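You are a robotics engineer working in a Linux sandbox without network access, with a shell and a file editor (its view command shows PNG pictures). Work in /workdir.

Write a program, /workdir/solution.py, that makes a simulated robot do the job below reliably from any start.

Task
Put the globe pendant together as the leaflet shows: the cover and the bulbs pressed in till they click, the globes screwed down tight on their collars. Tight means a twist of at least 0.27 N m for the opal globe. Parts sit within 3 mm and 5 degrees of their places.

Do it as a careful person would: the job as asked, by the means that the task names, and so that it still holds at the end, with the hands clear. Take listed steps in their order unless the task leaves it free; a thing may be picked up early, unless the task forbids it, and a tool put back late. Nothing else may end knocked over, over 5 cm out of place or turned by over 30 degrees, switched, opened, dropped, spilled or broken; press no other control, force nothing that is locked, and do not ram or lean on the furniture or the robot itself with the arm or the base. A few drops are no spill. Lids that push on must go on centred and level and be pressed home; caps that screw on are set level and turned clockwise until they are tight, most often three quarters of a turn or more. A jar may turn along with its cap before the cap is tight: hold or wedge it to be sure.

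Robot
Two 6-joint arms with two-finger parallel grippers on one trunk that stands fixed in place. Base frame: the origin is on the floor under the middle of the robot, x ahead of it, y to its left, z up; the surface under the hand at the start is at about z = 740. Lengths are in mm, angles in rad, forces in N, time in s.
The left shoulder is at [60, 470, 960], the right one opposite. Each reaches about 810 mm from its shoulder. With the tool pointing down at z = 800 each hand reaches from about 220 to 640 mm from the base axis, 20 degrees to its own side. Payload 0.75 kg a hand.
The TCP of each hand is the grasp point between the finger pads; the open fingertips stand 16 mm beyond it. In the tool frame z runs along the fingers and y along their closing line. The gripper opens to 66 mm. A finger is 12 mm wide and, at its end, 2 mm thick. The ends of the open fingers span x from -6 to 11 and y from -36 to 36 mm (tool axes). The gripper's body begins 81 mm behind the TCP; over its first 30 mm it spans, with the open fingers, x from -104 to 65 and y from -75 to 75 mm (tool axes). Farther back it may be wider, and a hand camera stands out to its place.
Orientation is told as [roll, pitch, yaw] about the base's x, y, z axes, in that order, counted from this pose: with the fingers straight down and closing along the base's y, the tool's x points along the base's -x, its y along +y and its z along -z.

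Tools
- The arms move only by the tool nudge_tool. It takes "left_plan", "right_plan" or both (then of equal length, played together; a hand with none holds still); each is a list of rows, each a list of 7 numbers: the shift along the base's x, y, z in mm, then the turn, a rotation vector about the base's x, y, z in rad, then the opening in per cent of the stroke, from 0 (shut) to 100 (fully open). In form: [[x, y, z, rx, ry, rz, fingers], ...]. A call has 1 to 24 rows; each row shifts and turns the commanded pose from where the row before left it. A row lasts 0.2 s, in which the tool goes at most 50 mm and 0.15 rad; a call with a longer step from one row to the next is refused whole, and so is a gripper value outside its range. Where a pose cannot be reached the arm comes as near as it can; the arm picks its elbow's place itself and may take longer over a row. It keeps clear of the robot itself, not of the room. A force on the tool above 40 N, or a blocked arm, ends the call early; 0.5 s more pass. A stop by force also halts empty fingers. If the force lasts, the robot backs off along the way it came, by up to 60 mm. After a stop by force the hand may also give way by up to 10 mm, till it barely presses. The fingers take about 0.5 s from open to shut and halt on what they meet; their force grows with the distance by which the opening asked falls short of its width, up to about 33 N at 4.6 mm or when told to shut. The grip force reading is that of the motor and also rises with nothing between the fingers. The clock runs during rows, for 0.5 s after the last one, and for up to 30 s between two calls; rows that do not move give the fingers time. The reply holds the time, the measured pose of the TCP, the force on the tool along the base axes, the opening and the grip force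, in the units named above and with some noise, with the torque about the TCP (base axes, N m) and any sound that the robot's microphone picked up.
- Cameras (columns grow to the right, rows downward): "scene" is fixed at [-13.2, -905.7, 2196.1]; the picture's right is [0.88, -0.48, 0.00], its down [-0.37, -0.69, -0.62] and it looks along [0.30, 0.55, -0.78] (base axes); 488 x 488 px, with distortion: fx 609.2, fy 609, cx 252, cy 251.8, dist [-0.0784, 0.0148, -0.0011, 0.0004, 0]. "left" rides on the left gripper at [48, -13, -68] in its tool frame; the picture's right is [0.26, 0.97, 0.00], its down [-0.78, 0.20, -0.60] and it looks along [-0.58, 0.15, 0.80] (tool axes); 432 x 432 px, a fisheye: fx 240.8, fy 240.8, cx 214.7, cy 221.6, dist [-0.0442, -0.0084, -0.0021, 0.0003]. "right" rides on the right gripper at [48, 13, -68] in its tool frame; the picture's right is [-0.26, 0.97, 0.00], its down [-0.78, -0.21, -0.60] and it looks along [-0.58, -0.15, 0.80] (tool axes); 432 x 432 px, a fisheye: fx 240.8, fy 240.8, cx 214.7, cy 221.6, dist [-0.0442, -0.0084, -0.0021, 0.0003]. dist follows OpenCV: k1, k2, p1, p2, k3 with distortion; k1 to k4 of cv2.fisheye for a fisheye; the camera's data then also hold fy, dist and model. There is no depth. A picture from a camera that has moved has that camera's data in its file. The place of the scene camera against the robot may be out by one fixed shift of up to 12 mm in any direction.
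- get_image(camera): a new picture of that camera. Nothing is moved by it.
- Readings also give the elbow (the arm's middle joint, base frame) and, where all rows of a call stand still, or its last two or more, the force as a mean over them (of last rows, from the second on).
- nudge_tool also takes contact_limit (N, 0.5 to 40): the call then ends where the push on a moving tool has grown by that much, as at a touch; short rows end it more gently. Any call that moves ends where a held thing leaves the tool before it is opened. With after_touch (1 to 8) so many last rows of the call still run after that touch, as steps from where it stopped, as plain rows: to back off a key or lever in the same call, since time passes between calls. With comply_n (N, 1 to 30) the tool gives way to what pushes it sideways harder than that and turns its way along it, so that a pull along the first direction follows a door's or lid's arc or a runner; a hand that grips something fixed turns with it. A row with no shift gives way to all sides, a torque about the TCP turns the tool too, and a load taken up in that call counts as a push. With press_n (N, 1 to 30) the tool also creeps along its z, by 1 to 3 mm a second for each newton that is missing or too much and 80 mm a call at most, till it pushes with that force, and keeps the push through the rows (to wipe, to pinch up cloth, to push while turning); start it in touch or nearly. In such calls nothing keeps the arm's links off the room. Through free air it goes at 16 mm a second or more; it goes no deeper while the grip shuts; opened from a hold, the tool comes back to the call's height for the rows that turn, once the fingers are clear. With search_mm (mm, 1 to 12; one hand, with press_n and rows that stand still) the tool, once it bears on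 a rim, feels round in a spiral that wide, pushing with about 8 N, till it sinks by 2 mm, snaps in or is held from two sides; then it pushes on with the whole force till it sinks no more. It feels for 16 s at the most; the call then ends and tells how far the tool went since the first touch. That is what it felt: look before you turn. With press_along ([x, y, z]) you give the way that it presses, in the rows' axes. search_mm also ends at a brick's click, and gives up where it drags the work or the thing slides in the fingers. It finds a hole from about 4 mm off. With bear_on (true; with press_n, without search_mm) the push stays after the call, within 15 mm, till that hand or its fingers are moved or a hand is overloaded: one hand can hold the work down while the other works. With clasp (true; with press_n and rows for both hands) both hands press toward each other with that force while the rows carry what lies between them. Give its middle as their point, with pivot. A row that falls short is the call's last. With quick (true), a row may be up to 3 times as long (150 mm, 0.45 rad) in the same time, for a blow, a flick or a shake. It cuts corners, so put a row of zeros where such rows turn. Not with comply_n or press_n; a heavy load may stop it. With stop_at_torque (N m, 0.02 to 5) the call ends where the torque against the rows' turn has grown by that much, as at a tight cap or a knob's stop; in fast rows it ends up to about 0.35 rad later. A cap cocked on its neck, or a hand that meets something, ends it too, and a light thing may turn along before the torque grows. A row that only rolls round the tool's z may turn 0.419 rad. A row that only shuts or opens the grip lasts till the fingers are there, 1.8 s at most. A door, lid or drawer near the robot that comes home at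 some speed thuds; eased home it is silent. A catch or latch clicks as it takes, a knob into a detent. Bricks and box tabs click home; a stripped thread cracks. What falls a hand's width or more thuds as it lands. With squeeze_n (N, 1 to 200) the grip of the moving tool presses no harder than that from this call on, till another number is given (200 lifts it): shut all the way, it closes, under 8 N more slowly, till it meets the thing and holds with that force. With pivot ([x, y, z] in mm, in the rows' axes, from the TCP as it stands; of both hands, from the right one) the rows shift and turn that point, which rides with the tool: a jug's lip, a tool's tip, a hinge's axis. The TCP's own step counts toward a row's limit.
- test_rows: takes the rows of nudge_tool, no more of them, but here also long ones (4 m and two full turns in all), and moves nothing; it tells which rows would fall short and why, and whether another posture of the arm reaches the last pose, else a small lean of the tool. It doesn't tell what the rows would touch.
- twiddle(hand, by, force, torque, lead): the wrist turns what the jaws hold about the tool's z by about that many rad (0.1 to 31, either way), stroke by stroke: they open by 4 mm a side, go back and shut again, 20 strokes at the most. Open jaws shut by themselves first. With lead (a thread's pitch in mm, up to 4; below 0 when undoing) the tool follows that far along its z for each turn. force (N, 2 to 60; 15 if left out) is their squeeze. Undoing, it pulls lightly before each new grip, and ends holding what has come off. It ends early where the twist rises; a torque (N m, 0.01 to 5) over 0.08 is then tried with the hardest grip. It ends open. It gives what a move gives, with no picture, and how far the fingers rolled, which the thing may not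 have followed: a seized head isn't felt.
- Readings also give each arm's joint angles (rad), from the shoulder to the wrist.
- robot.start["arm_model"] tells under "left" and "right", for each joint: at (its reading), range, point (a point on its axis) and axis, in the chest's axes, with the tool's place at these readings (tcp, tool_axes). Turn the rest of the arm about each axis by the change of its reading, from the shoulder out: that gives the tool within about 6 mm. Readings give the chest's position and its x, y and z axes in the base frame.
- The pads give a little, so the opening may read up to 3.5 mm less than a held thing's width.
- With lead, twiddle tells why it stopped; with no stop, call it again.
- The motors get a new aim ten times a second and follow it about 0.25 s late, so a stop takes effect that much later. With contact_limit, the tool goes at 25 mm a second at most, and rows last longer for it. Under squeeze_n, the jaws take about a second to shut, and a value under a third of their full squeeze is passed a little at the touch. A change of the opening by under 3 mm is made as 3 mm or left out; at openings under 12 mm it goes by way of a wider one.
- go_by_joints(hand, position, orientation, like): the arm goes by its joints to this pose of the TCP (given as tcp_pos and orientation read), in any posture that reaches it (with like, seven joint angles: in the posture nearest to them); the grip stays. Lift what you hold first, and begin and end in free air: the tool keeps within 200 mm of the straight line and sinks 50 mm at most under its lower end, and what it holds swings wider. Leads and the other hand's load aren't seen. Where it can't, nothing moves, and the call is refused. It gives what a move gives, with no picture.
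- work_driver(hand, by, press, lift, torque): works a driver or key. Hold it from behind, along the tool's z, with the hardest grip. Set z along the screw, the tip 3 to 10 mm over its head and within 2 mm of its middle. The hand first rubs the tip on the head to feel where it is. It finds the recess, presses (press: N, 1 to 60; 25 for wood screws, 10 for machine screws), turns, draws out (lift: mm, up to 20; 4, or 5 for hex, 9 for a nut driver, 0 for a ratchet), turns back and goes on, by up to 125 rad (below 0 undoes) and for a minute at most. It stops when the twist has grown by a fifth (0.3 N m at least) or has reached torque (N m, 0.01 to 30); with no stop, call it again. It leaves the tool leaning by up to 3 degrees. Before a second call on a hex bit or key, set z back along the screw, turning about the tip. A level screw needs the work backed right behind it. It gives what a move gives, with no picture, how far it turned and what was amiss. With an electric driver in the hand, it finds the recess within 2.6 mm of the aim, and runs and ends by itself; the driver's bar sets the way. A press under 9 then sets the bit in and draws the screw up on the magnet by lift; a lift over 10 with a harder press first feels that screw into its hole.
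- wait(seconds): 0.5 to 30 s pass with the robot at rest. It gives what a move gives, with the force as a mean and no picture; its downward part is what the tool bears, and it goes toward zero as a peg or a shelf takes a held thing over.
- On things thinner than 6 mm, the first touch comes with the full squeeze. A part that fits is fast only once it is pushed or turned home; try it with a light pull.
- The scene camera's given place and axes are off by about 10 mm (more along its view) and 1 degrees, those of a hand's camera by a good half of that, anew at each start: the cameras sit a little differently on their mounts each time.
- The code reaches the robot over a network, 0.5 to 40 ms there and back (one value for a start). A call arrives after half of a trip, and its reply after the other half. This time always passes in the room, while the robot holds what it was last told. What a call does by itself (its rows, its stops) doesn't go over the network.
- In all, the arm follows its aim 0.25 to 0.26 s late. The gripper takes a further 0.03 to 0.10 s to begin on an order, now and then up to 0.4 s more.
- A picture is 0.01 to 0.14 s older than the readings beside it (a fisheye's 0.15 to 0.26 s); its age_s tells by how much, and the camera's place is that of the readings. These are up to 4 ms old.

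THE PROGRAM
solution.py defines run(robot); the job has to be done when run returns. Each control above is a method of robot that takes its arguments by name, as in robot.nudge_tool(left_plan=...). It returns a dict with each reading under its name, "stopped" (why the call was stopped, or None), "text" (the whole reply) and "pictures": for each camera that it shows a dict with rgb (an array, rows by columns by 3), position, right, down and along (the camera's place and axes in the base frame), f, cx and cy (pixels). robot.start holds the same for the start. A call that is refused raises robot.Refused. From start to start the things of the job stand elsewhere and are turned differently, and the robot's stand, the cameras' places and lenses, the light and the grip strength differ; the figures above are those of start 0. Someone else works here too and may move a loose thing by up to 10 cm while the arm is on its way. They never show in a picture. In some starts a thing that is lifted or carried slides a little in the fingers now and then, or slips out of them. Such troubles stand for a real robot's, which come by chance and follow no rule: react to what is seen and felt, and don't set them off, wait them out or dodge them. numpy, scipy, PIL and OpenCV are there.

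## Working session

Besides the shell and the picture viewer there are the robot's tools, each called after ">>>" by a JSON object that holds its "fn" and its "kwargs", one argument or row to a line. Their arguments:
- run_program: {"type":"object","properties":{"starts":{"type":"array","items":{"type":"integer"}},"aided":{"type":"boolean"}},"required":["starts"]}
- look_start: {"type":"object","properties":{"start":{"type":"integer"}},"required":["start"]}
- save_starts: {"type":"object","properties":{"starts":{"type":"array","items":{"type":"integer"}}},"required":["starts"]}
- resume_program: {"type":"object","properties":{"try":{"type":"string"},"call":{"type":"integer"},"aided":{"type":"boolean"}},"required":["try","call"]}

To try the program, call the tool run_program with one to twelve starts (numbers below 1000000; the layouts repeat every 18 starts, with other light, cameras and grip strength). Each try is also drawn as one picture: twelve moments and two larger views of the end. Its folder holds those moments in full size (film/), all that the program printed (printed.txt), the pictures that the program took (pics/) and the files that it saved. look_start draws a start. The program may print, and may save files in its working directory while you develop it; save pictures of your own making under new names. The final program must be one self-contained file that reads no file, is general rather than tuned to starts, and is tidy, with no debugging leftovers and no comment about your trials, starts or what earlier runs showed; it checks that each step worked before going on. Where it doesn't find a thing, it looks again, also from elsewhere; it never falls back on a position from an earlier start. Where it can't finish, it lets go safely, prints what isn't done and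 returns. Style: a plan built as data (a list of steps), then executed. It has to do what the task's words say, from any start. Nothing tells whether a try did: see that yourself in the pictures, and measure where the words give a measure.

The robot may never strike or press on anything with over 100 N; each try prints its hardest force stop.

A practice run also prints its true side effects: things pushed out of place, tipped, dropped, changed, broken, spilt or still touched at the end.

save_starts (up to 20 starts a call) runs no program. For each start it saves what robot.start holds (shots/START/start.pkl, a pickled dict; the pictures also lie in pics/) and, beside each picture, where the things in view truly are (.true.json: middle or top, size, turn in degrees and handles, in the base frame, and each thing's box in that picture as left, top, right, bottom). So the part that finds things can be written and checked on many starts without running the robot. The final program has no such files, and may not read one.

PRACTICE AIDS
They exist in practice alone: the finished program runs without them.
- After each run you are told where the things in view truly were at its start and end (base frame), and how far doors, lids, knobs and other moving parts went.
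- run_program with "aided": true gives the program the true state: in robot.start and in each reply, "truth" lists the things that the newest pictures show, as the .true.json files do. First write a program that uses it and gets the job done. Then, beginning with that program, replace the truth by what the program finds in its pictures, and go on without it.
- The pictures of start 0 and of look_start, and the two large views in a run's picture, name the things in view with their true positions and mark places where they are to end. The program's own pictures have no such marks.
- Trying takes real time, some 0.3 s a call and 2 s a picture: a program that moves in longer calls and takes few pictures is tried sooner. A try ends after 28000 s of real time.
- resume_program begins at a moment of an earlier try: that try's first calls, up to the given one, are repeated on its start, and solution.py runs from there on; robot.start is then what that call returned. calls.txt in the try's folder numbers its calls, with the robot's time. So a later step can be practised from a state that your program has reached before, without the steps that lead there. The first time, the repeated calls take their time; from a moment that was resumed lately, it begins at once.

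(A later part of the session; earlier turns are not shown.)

```bash
cd /workdir && wc -l src/*.py && cat src/a_geo.py src/b_things.py src/d_arm.py
```

```text
   169 src/a_geo.py
   254 src/b_things.py
   156 src/c_view.py
   180 src/d_arm.py
   130 src/e_find.py
   199 src/f_world.py
    69 src/g_close.py
   289 src/h_plan.py
   197 src/i_bench.py
   328 src/j_job.py
    68 src/z_dev.py
  2039 total
"""Puts the globe pendant together: the cover, then four collars, four bulbs and four globes.

The hand cameras first survey the table and calibrate both arms. Each step of PLAN then fetches a part, by way of
a free place on the table if it has to be stood up or passed to the other hand, fits it and checks the result.
Lengths are in mm and angles in rad; a pose is a 4 x 4 matrix.
"""
from collections import namedtuple
from copy import copy
from dataclasses import dataclass
from functools import cache
from itertools import product

import cv2
import numpy as np
from scipy.optimize import least_squares
from scipy.spatial.transform import Rotation

HANDS = ("left", "right")
SIDE = {"left": 1.0, "right": -1.0}
UP = np.array([0.0, 0.0, 1.0])
DEG = np.pi / 180


class Setback(Exception):
    """Something did not work; the table is looked at anew before the step is tried again."""


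# ---------------------------------------------------------------------------------------------------- geometry

def norm(v):
    return np.linalg.norm(v, axis=-1)


def unit(v):
    return np.asarray(v, float) / np.maximum(norm(v), 1e-12)[..., None]


def wrap(angle, period=2 * np.pi):
    return (angle + period / 2) % period - period / 2


def ramp(x, low, high):
    return np.clip((x - low) / (high - low), 0, 1)


def bearing(v):
    return np.arctan2(v[1], v[0])


def turn(vector):
    return cv2.Rodrigues(np.array(vector, float))[0]


def turn_of(matrix):
    return Rotation.from_matrix(matrix[:3, :3]).as_rotvec()


def rot(axis, angle):
    """Turns about the x (0), y (1) or z (2) axis, for one angle or an array of them."""
    m = np.zeros(np.shape(angle) + (3, 3))
    i, j = (axis + 1) % 3, (axis + 2) % 3
    m[..., axis, axis] = 1
    m[..., i, i] = m[..., j, j] = np.cos(angle)
    m[..., j, i], m[..., i, j] = np.sin(angle), -np.sin(angle)
    return m


def frame(position=(0, 0, 0), axes=np.eye(3)):
    pose = np.zeros(np.broadcast_shapes(np.shape(position)[:-1], np.shape(axes)[:-2]) + (4, 4))
    pose[..., :3, :3], pose[..., :3, 3], pose[..., 3, 3] = axes, position, 1
    return pose


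def inverse(pose):
    return np.linalg.inv(pose)


def apply(pose, points):
    points = np.asarray(points, float)
    moved = np.atleast_2d(points) @ np.swapaxes(pose[..., :3, :3], -1, -2) + pose[..., None, :3, 3]
    return moved if points.ndim > 1 else moved[..., 0, :]


def shifted(pose, by):
    return frame(pose[..., :3, 3] + by, pose[..., :3, :3])


def varied(pose, change):
    """A pose shifted by the first three numbers and turned about its own origin by the last three."""
    return frame(pose[:3, 3] + change[:3], turn(change[3:6]) @ pose[:3, :3])


def pinned(place, axes, point):
    """The pose with these axes whose own point lies at the place."""
    return frame(place - axes @ np.asarray(point, float), axes)


def between(a, b, share):
    return varied(a, share * np.r_[(b - a)[:3, 3], turn_of(b @ inverse(a))])


def apart(a, b):
    """The way between two poses in mm, counting a turn as the shift that takes as long."""
    return max(norm((b - a)[:3, 3]), 310 * norm(turn_of(b @ inverse(a))))


def tilt(pose):
    return np.arccos(np.clip(pose[2, 2], -1, 1))


def swing(start, end):
    """The least turn that takes one direction into another."""
    return turn(unit(np.cross(start, end)) * np.arccos(np.clip(start @ end, -1, 1)))


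def square_to(axis):
    """Two unit vectors that make a right-handed set with the axis."""
    u = unit(np.cross(axis, [1.0, 0, 0] if abs(axis[0]) < 0.9 else [0, 1.0, 0]))
    return u, np.cross(axis, u)


def axes_along(axis):
    return np.column_stack([*square_to(axis), axis])


def tool_axes(heading, lean=0.0):
    """Fingers down and closing level, leaning out toward the heading, with the camera behind them."""
    return rot(2, heading) @ rot(1, np.pi - lean)


class Chain:
    """The six joints of one arm: waist, shoulder, elbow, forearm roll, wrist bend, wrist roll."""
    UPPER, KINK, FORE, HAND = 305.85, 0.19595, 300.0, 199.74
    TOOL = np.array([[0.0, 0, 1], [0, 1, 0], [-1, 0, 0]])
    LOW = np.array([-2.4, -1.7, 0.3, -2.3, 0.2, -2.85])
    HIGH = np.array([2.4, 1.217, 3.0, 2.3, 1.95, 2.85])

    def __init__(self, shoulder):
        self.shoulder = np.array(shoulder, float)

    def links(self, q):
        """Elbow, wrist, the joints' axes and the tool's pose."""
        q = np.moveaxis(q, -1, 0)
        waist = rot(2, q[0])
        elbow = self.shoulder + self.UPPER * (waist @ rot(1, q[1] + self.KINK))[..., 2]
        fore = waist @ rot(1, q[1] + q[2] - np.pi / 2) @ rot(0, q[3])
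        wrist = elbow + self.FORE * fore[..., 0]
        hand = fore @ rot(1, q[4]) @ rot(0, q[5])
        axes = np.stack([waist[..., 2], waist[..., 1], waist[..., 1], fore[..., 0], fore[..., 1], hand[..., 0]], -2)
        return elbow, wrist, axes, frame(wrist + self.HAND * hand[..., 0], hand @ self.TOOL)

    def pose(self, q):
        return self.links(q)[3]

    def joints(self, pose):
        """The elbow-up joint angles for poses of the tool; beyond its reach the arm is stretched toward them."""
        d = pose[..., :3, 3] - self.HAND * pose[..., :3, 2] - self.shoulder
        a, b = self.UPPER, self.FORE
        span = np.clip(norm(d), 100, a + b - 0.3)
        slope = np.arctan2(norm(d[..., :2]), d[..., 2])
        upper = slope - np.arccos((a * a + span * span - b * b) / (2 * a * span))
        fore = slope + np.arccos((b * b + span * span - a * a) / (2 * b * span))
        waist = np.arctan2(d[..., 1], d[..., 0])
        m = rot(1, np.pi / 2 - fore) @ rot(2, -waist) @ pose[..., :3, :3] @ self.TOOL.T
        return np.stack([waist, upper - self.KINK, fore - upper + self.KINK, np.arctan2(m[..., 1, 0], -m[..., 2, 0]),
                         np.arccos(np.clip(m[..., 0, 0], -1, 1)), np.arctan2(m[..., 0, 1], m[..., 0, 2])], -1)

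    def within(self, q):
        return np.all((q > self.LOW) & (q < self.HIGH), -1)
# ------------------------------------------------------------------------------------------- shapes of things

TABLE = 740.0
SOCKETS = np.array([[-150.0, 0, 92], [150, 0, 92], [-60, 0, 127], [60, 0, 127]])
CHIPS = (2.6, 7.6, 12.6)


def block(length, width, low, high):
    return [0, 0, (low + high) / 2, length / 2, width / 2, (high - low) / 2, 0, 0]


def drum(radius, low, high, x=0, y=0):
    return [x, y, (low + high) / 2, 0, 0, (high - low) / 2, radius, 0]


def ball(radius):
    return [0, 0, 0, 0, 0, 0, 0, radius]


SOLIDS = {
    "canopy": [block(380, 100, 0, 16), block(38, 28, 16, 30)]
    + [solid for x, _, z in SOCKETS
       for solid in (drum(4.5, 16, z - 39, x), drum(14.5, z - 39, z - 17, x), drum(10.3, z - 17, z, x))],
    "robot": [block(356, 1120, 0, 818)] + [[0, y, 0, 164, 142, 862, 0, 0] for y in (-470, 470)],
    "globe holder": [block(170, 170, 0, 14)] + [drum(7, 14, 24, x, y) for x, y in product((-45, 45), repeat=2)],
    "bulb holder": [block(180, 50, 0, 20)],
    "cover": [block(46, 36, -10, 10)],
    "collar": [drum(21, -4.5, 4.5)],
    "bulb": [block(11, 4, -21, -13), drum(7.5, -13, 21)],
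    "globe": [ball(30), drum(15, -34, -24)],
}
FOOT = {"cover": 10.0, "collar": 4.5, "bulb": 21.0, "globe": 34.0}
WIDTHS = {"cover": (46, 36, 20), "collar": (42,), "bulb": (15,), "globe": (60,)}


@dataclass(eq=False)
class Thing:
    kind: str
    pose: np.ndarray
    sure: float = 1.0
    inspected: bool = False
    parkings: int = 0

    @property
    def place(self):
        return self.pose[:3, 3]

    @property
    def axis(self):
        return self.pose[:3, 2]


class Solids:
    """The room that some things take up."""

    def __init__(self, things):
        self.sizes = np.array([solid[3:] for t in things for solid in SOLIDS[t.kind]], np.float32).reshape(-1, 5)
        self.frames = np.array([inverse(t.pose @ frame(solid[:3])) for t in things for solid in SOLIDS[t.kind]],
                               np.float32).reshape(-1, 4, 4)

    def gaps(self, points, chosen=slice(None)):
        sizes, frames = self.sizes[chosen].T[..., None], self.frames[chosen]
        x, y, z = np.abs(np.swapaxes(frames[:, :3, :3] @ np.float32(points.T) + frames[:, :3, 3:], 0, 1)) - sizes[:3]
        side = np.hypot(np.maximum(x, 0), np.maximum(y, 0)) + np.minimum(np.maximum(x, y), 0) - sizes[3]
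        return np.hypot(np.maximum(side, 0), np.maximum(z, 0)) + np.minimum(np.maximum(side, z), 0) - sizes[4]

    def gap(self, points, most=70.0):
        """How far each point is from the nearest solid; below zero inside one."""
        flat = np.reshape(points, (-1, 3))
        middle = (flat.min(0) + flat.max(0)) / 2
        near = self.gaps(middle[None])[:, 0] < norm(flat - middle).max() + most
        return self.gaps(flat, near).min(0, initial=most).reshape(np.shape(points)[:-1])

    def hides(self, points, eye, margin=-0.25):
        way, gone, hidden = unit(eye - points), np.full(len(points), 2.0), np.zeros(len(points), bool)
        for _ in range(12):
            gap = self.gap(points + way * np.minimum(gone, norm(eye - points))[:, None], 25)
            hidden |= gap < margin
            gone += np.maximum(gap, 0) + 2.5
        return hidden


# An outline is a list of (curve, material) pairs: seen from the eye, the material lies on the curve's left.

def arc(centre, u, v, radius, first=0.0, last=2 * np.pi, count=12):
    angles = first + (last - first) * (np.arange(count)[:, None] + 0.5) / count
    return centre + radius * (np.cos(angles) * u + np.sin(angles) * v)


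def line(a, b, count=8):
    return np.linspace(a, b, count + 2)[1:-1]


def facing(eye):
    """Level unit vectors: the one toward the eye and the one that it sees pointing right."""
    u = unit(eye * [1, 1, 0])
    return u, np.cross(UP, u)


def flanks(eye, radius, low, high, material, count=6, centre=np.zeros(3)):
    u, v = facing(eye - centre)
    near = min(radius / norm((eye - centre)[:2]), 1)
    right, left = (centre + radius * (near * u + side * np.sqrt(1 - near * near) * v) for side in (1, -1))
    return [(line(right + low * UP, right + high * UP, count), material),
            (line(left + high * UP, left + low * UP, count), material)]


def oblong(centre, length, width, material, counts=(10, 8)):
    corners = centre + np.array([[-1, -1, 0], [1, -1, 0], [1, 1, 0], [-1, 1, 0]]) * [length / 2, width / 2, 0]
    return [(line(corners[k], corners[(k + 1) % 4], counts[k % 2]), material) for k in range(4)]


def box_outline(eye, solid, top, side, ridge=None, count=10):
    """A box's rim and, from low down, the ridges where its top meets its sides; each has its own material."""
    centre, half, curves = np.array(solid[:3]), np.array(solid[3:6]), []
    faces = [(normal, normal @ unit(eye - centre - normal * half)) for normal in (*np.eye(3), *-np.eye(3))]
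    for (front, front_shown), (back, back_shown) in product(faces, faces):
        middle, along = centre + (front + back) * half, np.cross(front, back) * half
        if front @ back == 0 and front_shown > 0 >= back_shown:
            curves.append((line(middle - along, middle + along, count), top if middle[2] > centre[2] else side))
        elif ridge and front[2] > 0 == back[2] and front_shown > 0 and back_shown > 0.5:
            curves.append((line(middle - along, middle + along, count), ridge))
    return curves


def drum_outline(eye, radius, low, high, material, counts):
    """The two flanks, the bottom and the top."""
    top = (1.7, 4.58) if eye[2] > high else (1.44, -1.44)
    bottom = (-1.44, 1.44) if eye[2] > low else (4.58, 1.7)
    return flanks(eye, radius, low, high, material, counts[0]) + [
        (arc(z * UP, *facing(eye), radius, *span, counts[1]), material) for z, span in ((low, bottom), (high, top))]


def rim(eye, centre, radii, count):
    """The edge of a ball, which may be flattened, from its right over its top."""
    eye = (eye - centre) / radii
    toward, right, sine = unit(eye), facing(eye)[1], min(1 / norm(eye), 0.99)
    return centre + radii * arc(sine * toward, right, np.cross(toward, right), np.sqrt(1 - sine ** 2), count=count)


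def canopy_outline(eye):
    curves = oblong(16 * UP, 378.5, 98.5, "shine", (40, 12))
    curves += box_outline(eye, block(37.6, 27.6, 16, 29.8), "white", "sooty")
    for top in SOCKETS:
        u, v = facing(eye - top)
        curves += flanks(eye, 10.2, -14, -1, "white", 8, top) + flanks(eye, 14, -39, -17, "brass", 10, top)
        curves += oblong(top, 13, 5.8, "dark", (8, 3)) + flanks(eye, 4, 22 - top[2], 50 - top[2], "warm", 5, top)
        curves += [(arc(top, u, v, 9.3, 2.2, 4.2, 8), "white"), (arc(top - 17 * UP, u, v, 10.2, -1, 1, 8), "white")]
    return curves


def cover_outline(eye):
    return box_outline(eye, SOLIDS["cover"][0], "sooty" if unit(eye)[2] > 0.42 else "white", "dark", "shine")


def collar_outline(eye):
    u, v = facing(eye)
    return [(arc(4.5 * UP, u, v, 21, count=48), "shine"), (arc(4.5 * UP, u, -v, 11.1, count=28), "shine")]


def bulb_outline(eye):
    return drum_outline(eye, 7.5, -13, 17, "pale", (14, 10))[:3] + [(rim(eye, 17 * UP, (7.5, 7.5, 4), 24)[:12], "pale")]


def globe_outline(eye):
    return [(rim(eye, 0, 30, 60), "white")]


def band_outline(eye):
    """A collar's outer side, which stands out even where its top looks like the canopy behind it."""
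    u, v = facing(eye)
    return [(arc(4.5 * UP, u, v, 21, -1.3, 1.3, 24), "shine"), (arc(-4.5 * UP, u, v, 21, -1.2, 1.2, 24), "sooty"),
            (arc(4.5 * UP, u, v, 21, 1.3, 5, 16), "shine")]


def chips_outline(eye):
    """A bulb with the edge of its white band, those of its chips that face the eye, and what shows of its base."""
    curves = bulb_outline(eye) + [(arc(-1.3 * UP, *facing(eye), 7.5, -1.1, 1.1, 10), "warm")]
    for out, z in product(rot(2, np.arange(4) * np.pi / 2)[:, 0], CHIPS):
        if out @ unit(eye - 7.7 * out) > 0.35:
            chip = frame(7.7 * out + z * UP, np.column_stack([np.cross(UP, out), UP, out]))
            curves += [(apply(chip, curve), material) for curve, material in oblong(0, 3.8, 3.5, "warm", (2, 2))[1::2]]
    for curve, material in box_outline(eye, SOLIDS["bulb"][0], "plain", "plain", count=6):
        rays = eye - curve
        shown = (norm((curve + rays * (-13 - curve[:, 2:]) / rays[:, 2:])[:, :2]) > 8.5) | (eye[2] < -13)
        if (shown := shown & (curve[:, 2] < -13.5)).sum() > 1:
            curves.append((curve[shown], material))
    return curves


def beside_globe(points, eye):
    """Which points a globe at the origin does not hide."""
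    rays = unit(eye - points)
    return norm(points - rays * np.minimum(np.sum(points * rays, 1), 0)[:, None]) > 30.5


def neck_outline(eye):
    """A globe with as much of its neck as shows."""
    neck = [curve[beside_globe(curve, eye)] for curve, _ in drum_outline(eye, 15, -34.6, -26.3, "", (6, 24))[:3]]
    return globe_outline(eye) + [(curve, "warm") for curve in neck if len(curve) > 1]


OUTLINES = {
    "canopy": canopy_outline,
    "globe holder": lambda eye: oblong(14 * UP, 170, 170, "shine", (20, 20)),
    "bulb holder": lambda eye: oblong(20 * UP, 180, 50, "shine", (20, 8)),
    "cover": cover_outline,
    "collar": collar_outline,
    "bulb": bulb_outline,
    "globe": globe_outline,
}
DETAILS = OUTLINES | {"bulb": chips_outline, "globe": neck_outline}
MOUNTED = OUTLINES | {"collar": band_outline}
SEATED = DETAILS | {"collar": band_outline}

# Sections through a finger in the tool's axes: z, least and most x, inner and outer y from the pad.
FINGER = np.array([[-78, -24, 20, 9, 28], [-53, -27, 23, 6.5, 29], [-42, -23, 25.5, 6, 29], [-32, -19, 21, 5, 25],
                   [-23, -16, 18, 3.5, 19], [15.7, -2, 9.5, 0, 2]])


def finger_section(z, width, side, count=2):
    low, high, inner, outer = (np.interp(z, FINGER[:, 0], column) for column in FINGER.T[1:])
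    return [[x, side * (width / 2 + y), z] for x in np.linspace(low, high, count) for y in (inner, outer)]


def fingers_outline(eye, width):
    curves = []
    for side in (1, -1):
        edges = [([8.1, 1.5, 15.7], [15.9, 18.6, -23.1], 16)]
        if side * eye[1] < width / 2 - 10:
            edges += [([-25.5, 6.7, -52.4], [-1.5, -0.07, 14.8], 24), ([-1.5, -0.07, 14.8], [9.1, 0.1, 15.2], 4)]
        curves += [(((line(*edge) + [0, width / 2, 0]) * [1, side, 1])[::-side], "dark") for edge in edges]
    return curves


@cache
def hand_balls(width):
    """Balls (x, y, z, radius) that stand for the fingers, the rail, the camera, the motor's housing and the wrist."""
    fingers = [[*point, 0] for z in (15.7, 10, 4, -3, -12, -23, -32, -42, -53, -66) for side in (1, -1)
               for point in finger_section(z, width, side, 3 if z > -20 else 4)]
    rail = [[x, y, -91, 13] for x in (-24, -1, 22) for y in np.linspace(-65, 65, 8)]
    camera = [[53, y, -76, 15] for y in (-13, 13)]
    housing = [[x, y, z, 17] for x in (-105, -80, -55) for y in (-10, 10) for z in (-110, -122)]
    return np.array(fingers + rail + camera + housing + [[0, 0, z, 38] for z in (-125, -160, -200)])


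@cache
def part_balls(kind):
    """Balls that stand for a carried part."""
    return np.array({
        "cover": [[x, y, z, 5] for x, y, z in product((-19, -6, 6, 19), (-14, 0, 14), (-5, 5))],
        "collar": [[*point, 4.5] for radius in (6, 16.5) for point in arc(0, *square_to(UP), radius)],
        "bulb": [[0, 0, z, 7.5] for z in (-13.5, -4.5, 4.5, 13.5)],
        "globe": [[0, 0, 0, 30], *([*point, 5] for point in arc(-29 * UP, *square_to(UP), 11, count=8))]}[kind], float)
# -------------------------------------------------------------------------------------------------------- arms

STROKE = 66.0
FRICTION = 3.5  # N: what the force reading shows while a hand sinks through free air
TIP = np.array([3.0, 0, 10])
MOUNTS = {"left": frame([47.7, -12.7, -67.2], turn([-0.5438, -0.4183, 1.2641])),
          "right": frame([47.7, 12.7, -67.2], turn([-0.4485, -0.5822, 1.7592]))}


class Arm:
    """One arm, driven by where its tool truly is.

    errors holds the joints' offsets, the shoulder's shift, and the camera's shift and turn on its mount.
    Each joint's command leads the joint by its lag (friction holds it back by up to its play), by its sag under
    the arm's weight, and by the strain with which it exerts a load.
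    """
    STIFFNESS = np.array([43, 265, 227, 78, 37, 10.4])
    PLAY = np.array([2.5, 11.5, 7.0, 3.0, 2.5, 2.5]) / 1000

    def __init__(self, robot, hand):
        self.robot, self.hand, self.side = robot, hand, SIDE[hand]
        self.chain = Chain(np.add(robot.start["chest position"], robot.start["arm_model"][hand]["point"][1]))
        self.table_colour = table_colour(robot.start["pictures"][hand])
        self.errors = np.zeros(15)
        self.lag, self.strain = np.zeros(6), np.zeros(6)
        self.opening, self.held, self.way_out, self.heard = STROKE, None, [], ""
        self.read(robot.start)

    def read(self, reply):
        axes = Rotation.from_euler("xyz", reply[self.hand + "_orientation"]).as_matrix() @ tool_axes(0)
        coarse = np.delete(reply[self.hand + "_joint angles"], 2) * [-self.side, 1, 1, -self.side, 1, -self.side]
        fine = self.chain.joints(frame(reply[self.hand + "_tcp_pos"], axes))
        self.q = fine if np.abs(fine - coarse).max() < 0.1 else coarse
        self.width = reply[self.hand + "_width"]
        self.force, self.moment = np.array(reply[self.hand + "_force"]), np.array(reply[self.hand + "_moment"])

    def call(self, name, **arguments):
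        try:
            return getattr(self.robot, name)(**arguments)
        except self.robot.Refused as refusal:
            raise Setback(f"{name} was refused: {refusal}") from refusal

    def look(self):
        self.read(self.call("wait", seconds=0.5))
        return View(self.call("get_image", camera=self.hand)["pictures"][self.hand], self)

    def pose_at(self, q, errors=None):
        errors = self.errors if errors is None else errors
        return shifted(self.chain.pose(q + errors[:6]), errors[6:9])

    def mount(self):
        return varied(MOUNTS[self.hand], self.errors[9:])

    @property
    def pose(self):
        return self.pose_at(self.q)

    def joints(self, pose):
        return self.chain.joints(shifted(pose, -self.errors[6:9])) - self.errors[:6]

    def jacobian(self, q, point):
        """How a point of the tool shifts, and the tool turns, with each joint."""
        elbow, wrist, axes, tool = self.chain.links(q + self.errors[:6])
        pivots = np.array([self.chain.shoulder, self.chain.shoulder, elbow, wrist, wrist, wrist])
        return np.vstack([np.cross(axes, apply(tool, point) - pivots).T, axes.T])

    def bend(self, q, force, point):
        """How far the commands must lead the soft joints to exert a force at a point of the tool."""
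        return self.jacobian(q, point)[:3].T @ force / 1000 / self.STIFFNESS

    def sag(self, q):
        elbow = -5 * Chain.UPPER * np.sin(q[1] + Chain.KINK) * np.eye(6)[1] / 1000 / self.STIFFNESS
        return elbow + self.bend(q, 9.6 * UP, [0, 0, 13.5 - Chain.HAND])

    def nudge(self, rows, **options):
        reply = self.call("nudge_tool", **{self.hand + "_plan": [[*row, 100 * self.opening / STROKE] for row in rows]},
                          **options)
        self.read(reply)
        self.heard += str(reply.get("heard") or "")
        if reply.get("heard"): note("HEARD", reply["heard"])  # dev
        if reply["stopped"]:
            self.lag, self.strain = np.zeros(6), np.zeros(6)
            if "search_mm" not in options:
                raise Setback(f"the {self.hand} arm was stopped: {reply['stopped']}")

    def follow(self, path, speed=190.0, force=np.zeros(3), point=TIP):
        """Go through joint angles that lie close together, easing in and out; end with a force on the point."""
        path = np.array([self.q, *path])
        poses = self.chain.pose(path)
        legs = [max(apart(a, b), 1e-6) for a, b in zip(poses, poses[1:])]
        way = np.r_[0, np.cumsum(np.maximum(legs, 130 * np.abs(np.diff(path, axis=0)).max(1)))]
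        strain = self.bend(path[-1], force, point)
        winding = apart(*self.chain.pose(self.q + [self.strain, strain]))
        strides = np.zeros(0)
        while strides.sum() < way[-1] + 0.5 * winding:
            k = np.arange(len(strides) + 1)
            strides = np.minimum(0.2 * speed, np.minimum(10 + 12 * k, 3 + 8 * k[::-1] ** 1.5))
        shares = np.r_[0, np.cumsum(strides)] / strides.sum()
        steps = np.stack([np.interp(shares * way[-1], way, joint) for joint in path.T], 1)
        aims = [self.q + self.sag(self.q) + self.lag * self.PLAY + self.strain]
        for before, step, share in zip(steps, steps[1:], shares[1:]):
            self.lag = np.where(np.abs(step - before) > 0.0004, np.sign(step - before), self.lag)
            aims.append(step + self.sag(step) + self.lag * self.PLAY + (1 - share) * self.strain + share * strain)
        poses = self.chain.pose(np.array(aims))
        rows = [[*(b - a)[:3, 3], *turn_of(b @ inverse(a))] for a, b in zip(poses, poses[1:])]
        for part in np.array_split(rows, -(-len(rows) // 24)):
            self.nudge(part.tolist())
        self.strain = strain + (path[-1] - self.q) * force.any()

    def track(self, *poses):
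        """Joint angles along straight lines through poses of the tool."""
        steps = []
        for a, b in zip(poses, poses[1:]):
            count = int(apart(a, b) / 10) + 1
            steps += [between(a, b, (k + 1) / count) for k in range(count)]
        return self.joints(np.array(steps))

    def glide(self, *poses, **manner):
        return self.follow(self.track(self.pose, *poses), **manner)

    def miss(self, goal, point=TIP):
        return np.r_[apply(goal, point) - apply(self.pose, point), turn_of(goal @ inverse(self.pose))]

    def creep(self, across, drop, point):
        """Take a short step without turning, with the waist's play taken up; tell by how much it fell short."""
        q, step = self.q, np.r_[across, -drop]
        waist, lag = self.jacobian(q, [0, 0, -Chain.HAND])[:3, 0], self.lag[0]
        way = np.sign(step @ waist) if abs(step @ unit(waist)) > 0.28 else lag
        self.nudge([[*(step + 0.8 * self.PLAY[0] * (way - lag) * waist), 0, 0, 0]])
        self.lag = np.r_[way, np.where(np.abs(self.q - q) > 0.004, np.sign(self.q - q), self.lag)[1:]]
        return step + self.miss(self.pose_at(q), point)[:3]

    def give(self, point):
        """How far the tool yields to a load of one newton."""
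        return self.jacobian(self.q, point)[2] @ self.bend(self.q, UP, point)

    def lower(self, goal, point=TIP, gate=0.0, across=1.0, way=UP):
        """Creep down along a way to a pose, or till something holds the hand up; tell how far is left.

        At the gate's height over the pose the hand lingers till it is no more than so far off to the side.
        It never rises, for friction makes the tool stray whenever the joints turn back.
        """
        for _ in range(40):
            miss = self.miss(goal, point)[:3]
            aside, left = (miss - way * miss[2] / way[2])[:2], -miss[2]
            if norm(aside) > across and gate - 1.5 < left < gate + 3:
                across, drop = across + 0.15, max(0.6 * (left - gate), 0.3)
            elif left > 0.5:
                drop = min(0.6 * (left + self.give(point)), 4)
            else:
                break
            short = self.creep(0.6 * np.clip(aside, -5, 5) - drop * way[:2] / way[2], drop, point)
            note("   lower", self.miss(goal, point)[:3], self.force, "%.1f" % drop)  # dev
            if self.force[2] > FRICTION + 2.5 and -short[2] > 0.3 * drop:
                break
        return -self.miss(goal, point)[2]

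    def bear(self, q, force, point):
        """Stay at these joint angles and exert a force at a point of the tool."""
        aim = q + self.bend(q, force, point)
        a, b = self.chain.pose(self.sag(self.q) + self.lag * self.PLAY + [self.q + self.strain, aim])
        self.nudge([(np.r_[(b - a)[:3, 3], turn_of(b @ inverse(a))] / 3).tolist()] * 3)
        self.strain = aim - self.q

    def relax(self):
        """Stop pressing on whatever the hand bears on."""
        if self.strain.any():
            self.glide(self.pose, speed=50)
        for _ in range(5):
            if self.force[2] > FRICTION:
                self.creep((0, 0), -0.6 * min(self.force[2] - 1, 8) * self.give(TIP), TIP)

    def grip(self, opening):
        self.opening = float(np.clip(opening, 0, STROKE))
        self.nudge([[0] * 6])

    def feel_about(self, reach):
        """Rub what is held round on a rim till it sinks in."""
        self.nudge([[0] * 6] * 2, press_n=8, search_mm=reach, press_along=[0, 0, -1])
        self.lag, self.strain = np.zeros(6), self.bend(self.q, -8 * UP, TIP)
```

```bash
cd /workdir && cat src/i_bench.py
```

```text
# ------------------------------------------------------------------------------------- looking about and carrying

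# Where a hand hovers to survey its half of the table: x, y outward, heading and lean in degrees. It rests at the last.
SURVEY = [(270, 500, -80, -10), (310, 60, 0, -10), (420, 110, -30, 20), (350, 230, -20, -20), (560, 230, -70, 5),
          (595, 380, -80, -10), (610, 480, -20, 0), (560, 470, -110, -20), (400, 480, 10, -15), (300, 420, 50, -10)]
ELSEWHERE = np.array([(0, 0, 0, 0), (-15, 15, 25, 10), (10, -10, -25, 15), (0, 0, 10, 25)])


def survey_pose(arm, x, y, heading, lean):
    return frame([x, arm.side * y, TABLE + 225], tool_axes(arm.side * heading * DEG, lean * DEG))


class Bench:
    """Both arms at the table. One works at a time, while the other rests at its own side."""

    def __init__(self, robot):
        self.arms = [Arm(robot, hand) for hand in HANDS]
        self.busy, self.world, self.views, self.surveys = list(self.arms), World(), [], 0

    def withdraw(self, arm):
        way, arm.way_out = arm.way_out, []
        for stop in way:
            if stop[2, 3] > arm.pose[2, 3] + 3:
                arm.glide(stop, speed=110)

    def travel(self, arm, pose):
        self.withdraw(arm)
        arm.follow(Room(arm, self.world.things()).route(arm.joints(pose), arm.width, arm.held))

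    def rest(self, but=None):
        for arm in [arm for arm in self.busy if arm is not but]:
            self.travel(arm, survey_pose(arm, *SURVEY[-1]))
            self.busy.remove(arm)

    def look_from(self, arm, pose):
        self.rest(but=arm)
        self.busy = [arm]
        self.travel(arm, pose)
        return arm.look()

    def open_wide(self, arm):
        self.withdraw(arm)
        if arm.opening < STROKE:
            arm.grip(STROKE)

    def look_closely(self, arm, visit):
        self.open_wide(arm)
        arm.way_out = visit.way_out
        arm.glide(visit.way_out[0], visit.pose)
        return arm.look()

    def survey(self):
        """Look over the whole table, each time from somewhat different places."""
        stops = SURVEY + ELSEWHERE[self.surveys % len(ELSEWHERE)]
        self.surveys += 1
        self.rest()
        for arm in self.arms:
            self.open_wide(arm)
        self.views = [self.look_from(arm, survey_pose(arm, *stop)) for arm in self.arms for stop in stops]
        if not self.world.canopy:
            calibrate(self.arms, self.views)
        self.world.read(self.views)
        mark("world", [a.errors.copy() for a in self.arms], [(t.kind, t.pose, t.sure) for t in self.world.things()], self.world.bare, list(self.world.fitted))  # dev
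        note("SURVEY", *[f"\n    {t.kind} {t.place} t{tilt(t.pose) / DEG:.0f} s{t.sure:.2f}" for t in self.world.things()[:3] + self.world.loose])  # dev

    def spot_again(self, part, view):
        """Correct a loose part's place by a new picture."""
        views = [view.altered(leniency=1.0 if part.kind == "bulb" else 0.2)]
        fit = max((fit_thing(part, self.world.things(), views, doubts(4, 1, 1, 3), reaches)
                   for reaches in ((7, 4, 2), (20, 10, 5, 3, 2))), key=lambda fit: fit.sure)
        note("spot", part.kind, fit.place - part.place, fit.sure, fit.seen, fit.support)  # dev
        if fit.support < 0.45 or norm(fit.place - part.place) > 9 or self.world.has_changed(view, part.place):
            raise Setback(f"things round a {part.kind} have moved")
        part.pose = frame(fit.place, fit.pose[:3, :3] if part.kind == "cover" else part.pose[:3, :3])

    def spot_canopy(self, view, also=(), leeway=3.0):
        """The canopy's pose as this picture has it."""
        canopy, things = self.world.canopy, [*self.world.holders, *self.world.loose, *also]
        fit = max((self.world.fit_canopy([view], canopy.pose, doubts(leeway, 2, 0.7, leeway / 2), reaches, things)
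                   for reaches in ((8, 4, 2, 2), (16, 10, 5, 3, 2), (32, 20, 12, 6, 3, 2))), key=lambda fit: fit.sure)
        note("canopy", fit.place - canopy.place, turn_of(fit.pose @ inverse(canopy.pose)) / DEG, fit.sure, fit.seen)  # dev
        mark("canopy", canopy.pose, fit.pose, [(t.kind, t.pose) for t in things], dict(self.world.fitted))  # dev
        if fit.sure < 0.3:
            raise Setback("the canopy is no longer where it was")
        canopy.pose = frame([*fit.place[:2], TABLE], rot(2, bearing(fit.pose[:, 0])))
        return fit.pose

    def spot_held(self, arm, view):
        """Find how the part sits in the fingers, where it may have slid or turned."""
        held, outline = arm.held, DETAILS[arm.held.kind]
        if not any(-6 < arm.width - width < 2 for width in WIDTHS[held.kind]):
            raise Setback(f"the {held.kind} has slipped")
        views = [view.altered(pose=arm.mount(), clear=view.lens, leniency=2.0)]
        doubt = np.r_[1.5, 0.5, 1.5, (1.5 + 3 * np.abs(held.axis) * (held.kind == "bulb")) * DEG]
        firm = Fit(views, outline, held.pose, doubt * (0.12 if held.sure else 0.6), (5, 3, 2))
        guesses = [held.pose]
        if firm.support < 0.6:
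            guesses += [varied(frame(TIP), [x, 0, z, 0, angle, 0]) @ frame(-TIP) @ held.pose
                        for x, z, angle in product((-8, -4, 0, 4), (-4, 0, 4, 8), np.arange(-3, 4) * 0.2)]
        slid = max((Fit(views, outline, guess, doubt * [2, 1, 2, 1, 3, 1], (10, 5, 3, 2)) for guess in guesses),
                   key=lambda fit: fit.hits * fit.support)
        fit = slid if slid.hits > 1.2 * firm.hits and slid.support > max(firm.support + 0.1, 0.5) else firm
        note("held", fit.place - held.place, turn_of(fit.pose @ inverse(held.pose)) / DEG, fit.support, firm.hits, slid.hits, "w", arm.width, "SLID" * (fit is slid))  # dev
        mark("held", held.kind, held.pose, fit.pose)  # dev
        arm.held = Thing(held.kind, fit.pose, fit.support)
        return Thing(held.kind, arm.pose @ arm.held.pose)

    def inspect(self, part):
        """Look at a bulb or globe from low down, from as many sides as it takes to tell how it is turned."""
        distance, least = {"bulb": (45, 2), "globe": (75, 1)}[part.kind]
        far = [view for view in self.views if part.kind == "globe" and view.sees(part.place)]
        far, views = sorted(far, key=lambda view: norm(view.eye - part.place))[:4], []
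        while len(views) < 4:
            arm, visit = plan_vantage(self.arms, self.world, part.place, distance, 45 * DEG, [v.eye for v in views])
            if not arm:
                break
            self.spot_again(part, self.look_from(arm, visit.way_out[1]))
            views.append(self.look_closely(arm, visit))
            self.spot_again(part, views[-1])
            pose, clearness = study(part, self.world.things(), views + far)
            part.pose = self.world.at_rest(part, pose)
            note("inspect", part.kind, part.place, "t%.0f y%.0f" % (tilt(pose) / DEG, bearing(pose[:, 0]) / DEG), clearness, true(part.kind, part.place))  # dev
            if clearness > 1 and len(views) >= least + (clearness < 6 and part.kind == "globe"):
                break
        part.inspected = True

    def pick(self, move):
        arm, part = move.arm, move.part
        held, visit = inverse(move.pick.pose) @ part.pose, move.pick
        note("PICK", arm.hand, part.kind, part.place, "cost", move.cost, "lean %.0f->%.0f" % (lean_of(visit.pose) / DEG, lean_of(move.put.pose) / DEG), "open", visit.opening)  # dev
        self.spot_again(part, self.look_from(arm, visit.way_out[1]))
        arm.grip(visit.opening)
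        arm.way_out = moved_to(visit, part.pose @ inverse(held)).way_out
        arm.glide(arm.way_out[0], speed=110)
        self.spot_again(part, arm.look())
        visit = moved_to(visit, part.pose @ inverse(held))
        if arm.lower(visit.pose, gate=PICK_RISE + 7, across=1.5, way=way_up(visit.pose)) > 3.5:
            raise Setback(f"the fingers did not get round the {part.kind}")
        arm.grip(0)
        note("gripped", arm.width, arm.miss(visit.pose)[:3], true(part.kind, part.place))  # dev
        if not any(-6 < arm.width - width < 2 for width in WIDTHS[part.kind]):
            arm.grip(visit.opening)
            raise Setback(f"the fingers did not take the {part.kind}")
        self.world.loose.remove(part)
        arm.held = Thing(part.kind, inverse(arm.pose) @ part.pose, 0.0)
        arm.held.pose[1, 3] = 0
        self.withdraw(arm)
        self.spot_held(arm, arm.look())

    def release(self, arm, visit):
        arm.relax()
        arm.held, arm.way_out = None, moved_to(visit, arm.pose).way_out
        arm.grip(visit.opening)
        arm.glide(arm.way_out[0], speed=110)

    def put_down(self, move):
        arm, visit = move.arm, move.put
        view = self.look_from(arm, visit.way_out[1])
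        part = self.spot_held(arm, view)
        if self.world.has_changed(view, move.goal[:3, 3], [part]):
            self.world.usable[norm((table_grid(0) - move.goal[:3, 3])[..., :2]) < 110] = 0
            raise Setback("the free place is no longer free")
        axes = swing((visit.pose @ arm.held.pose)[:3, 2], move.goal[:3, 2]) @ visit.pose[:3, :3]
        goal = pinned(move.goal[:3, 3], axes, arm.held.place)
        arm.way_out = moved_to(visit, goal).way_out
        arm.glide(arm.way_out[0], shifted(goal, 7 * UP), speed=80)
        arm.lower(shifted(goal, -2.5 * UP), arm.held.place, across=9)
        part.pose, part.inspected = arm.pose @ arm.held.pose, tilt(move.goal) < 0.1
        part.pose[2, 3], part.parkings = move.goal[2, 3], move.part.parkings + 1
        self.release(arm, visit)
        self.world.loose.append(part)
        self.withdraw(arm)
        self.spot_again(part, arm.look())
        note("PARKED", part.kind, part.place, true(part.kind, part.place))  # dev

    def carry(self, move):
        """Carry a part to a free place; one that has not been inspected is inspected instead."""
        if move.part.kind in ("bulb", "globe") and not move.part.inspected:
            self.inspect(move.part)
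        else:
            self.pick(move)
            self.put_down(move)

    def free_hands(self):
        """After a setback: set down what a hand still holds, or else let go and draw back."""
        for arm in self.arms:
            if arm.held and arm.width > min(WIDTHS[arm.held.kind]) / 2:
                self.withdraw(arm)
                part = Thing(arm.held.kind, arm.pose @ arm.held.pose)
                move = plan_parking([arm], self.world, part) or plan_parking([arm], self.world, part, False)
                if not move:
                    raise Setback(f"there is no place to set the {part.kind} down")
                self.put_down(move)
            elif arm.opening == 0:
                arm.held = None
                arm.grip(arm.width + 12)
            self.withdraw(arm)
```

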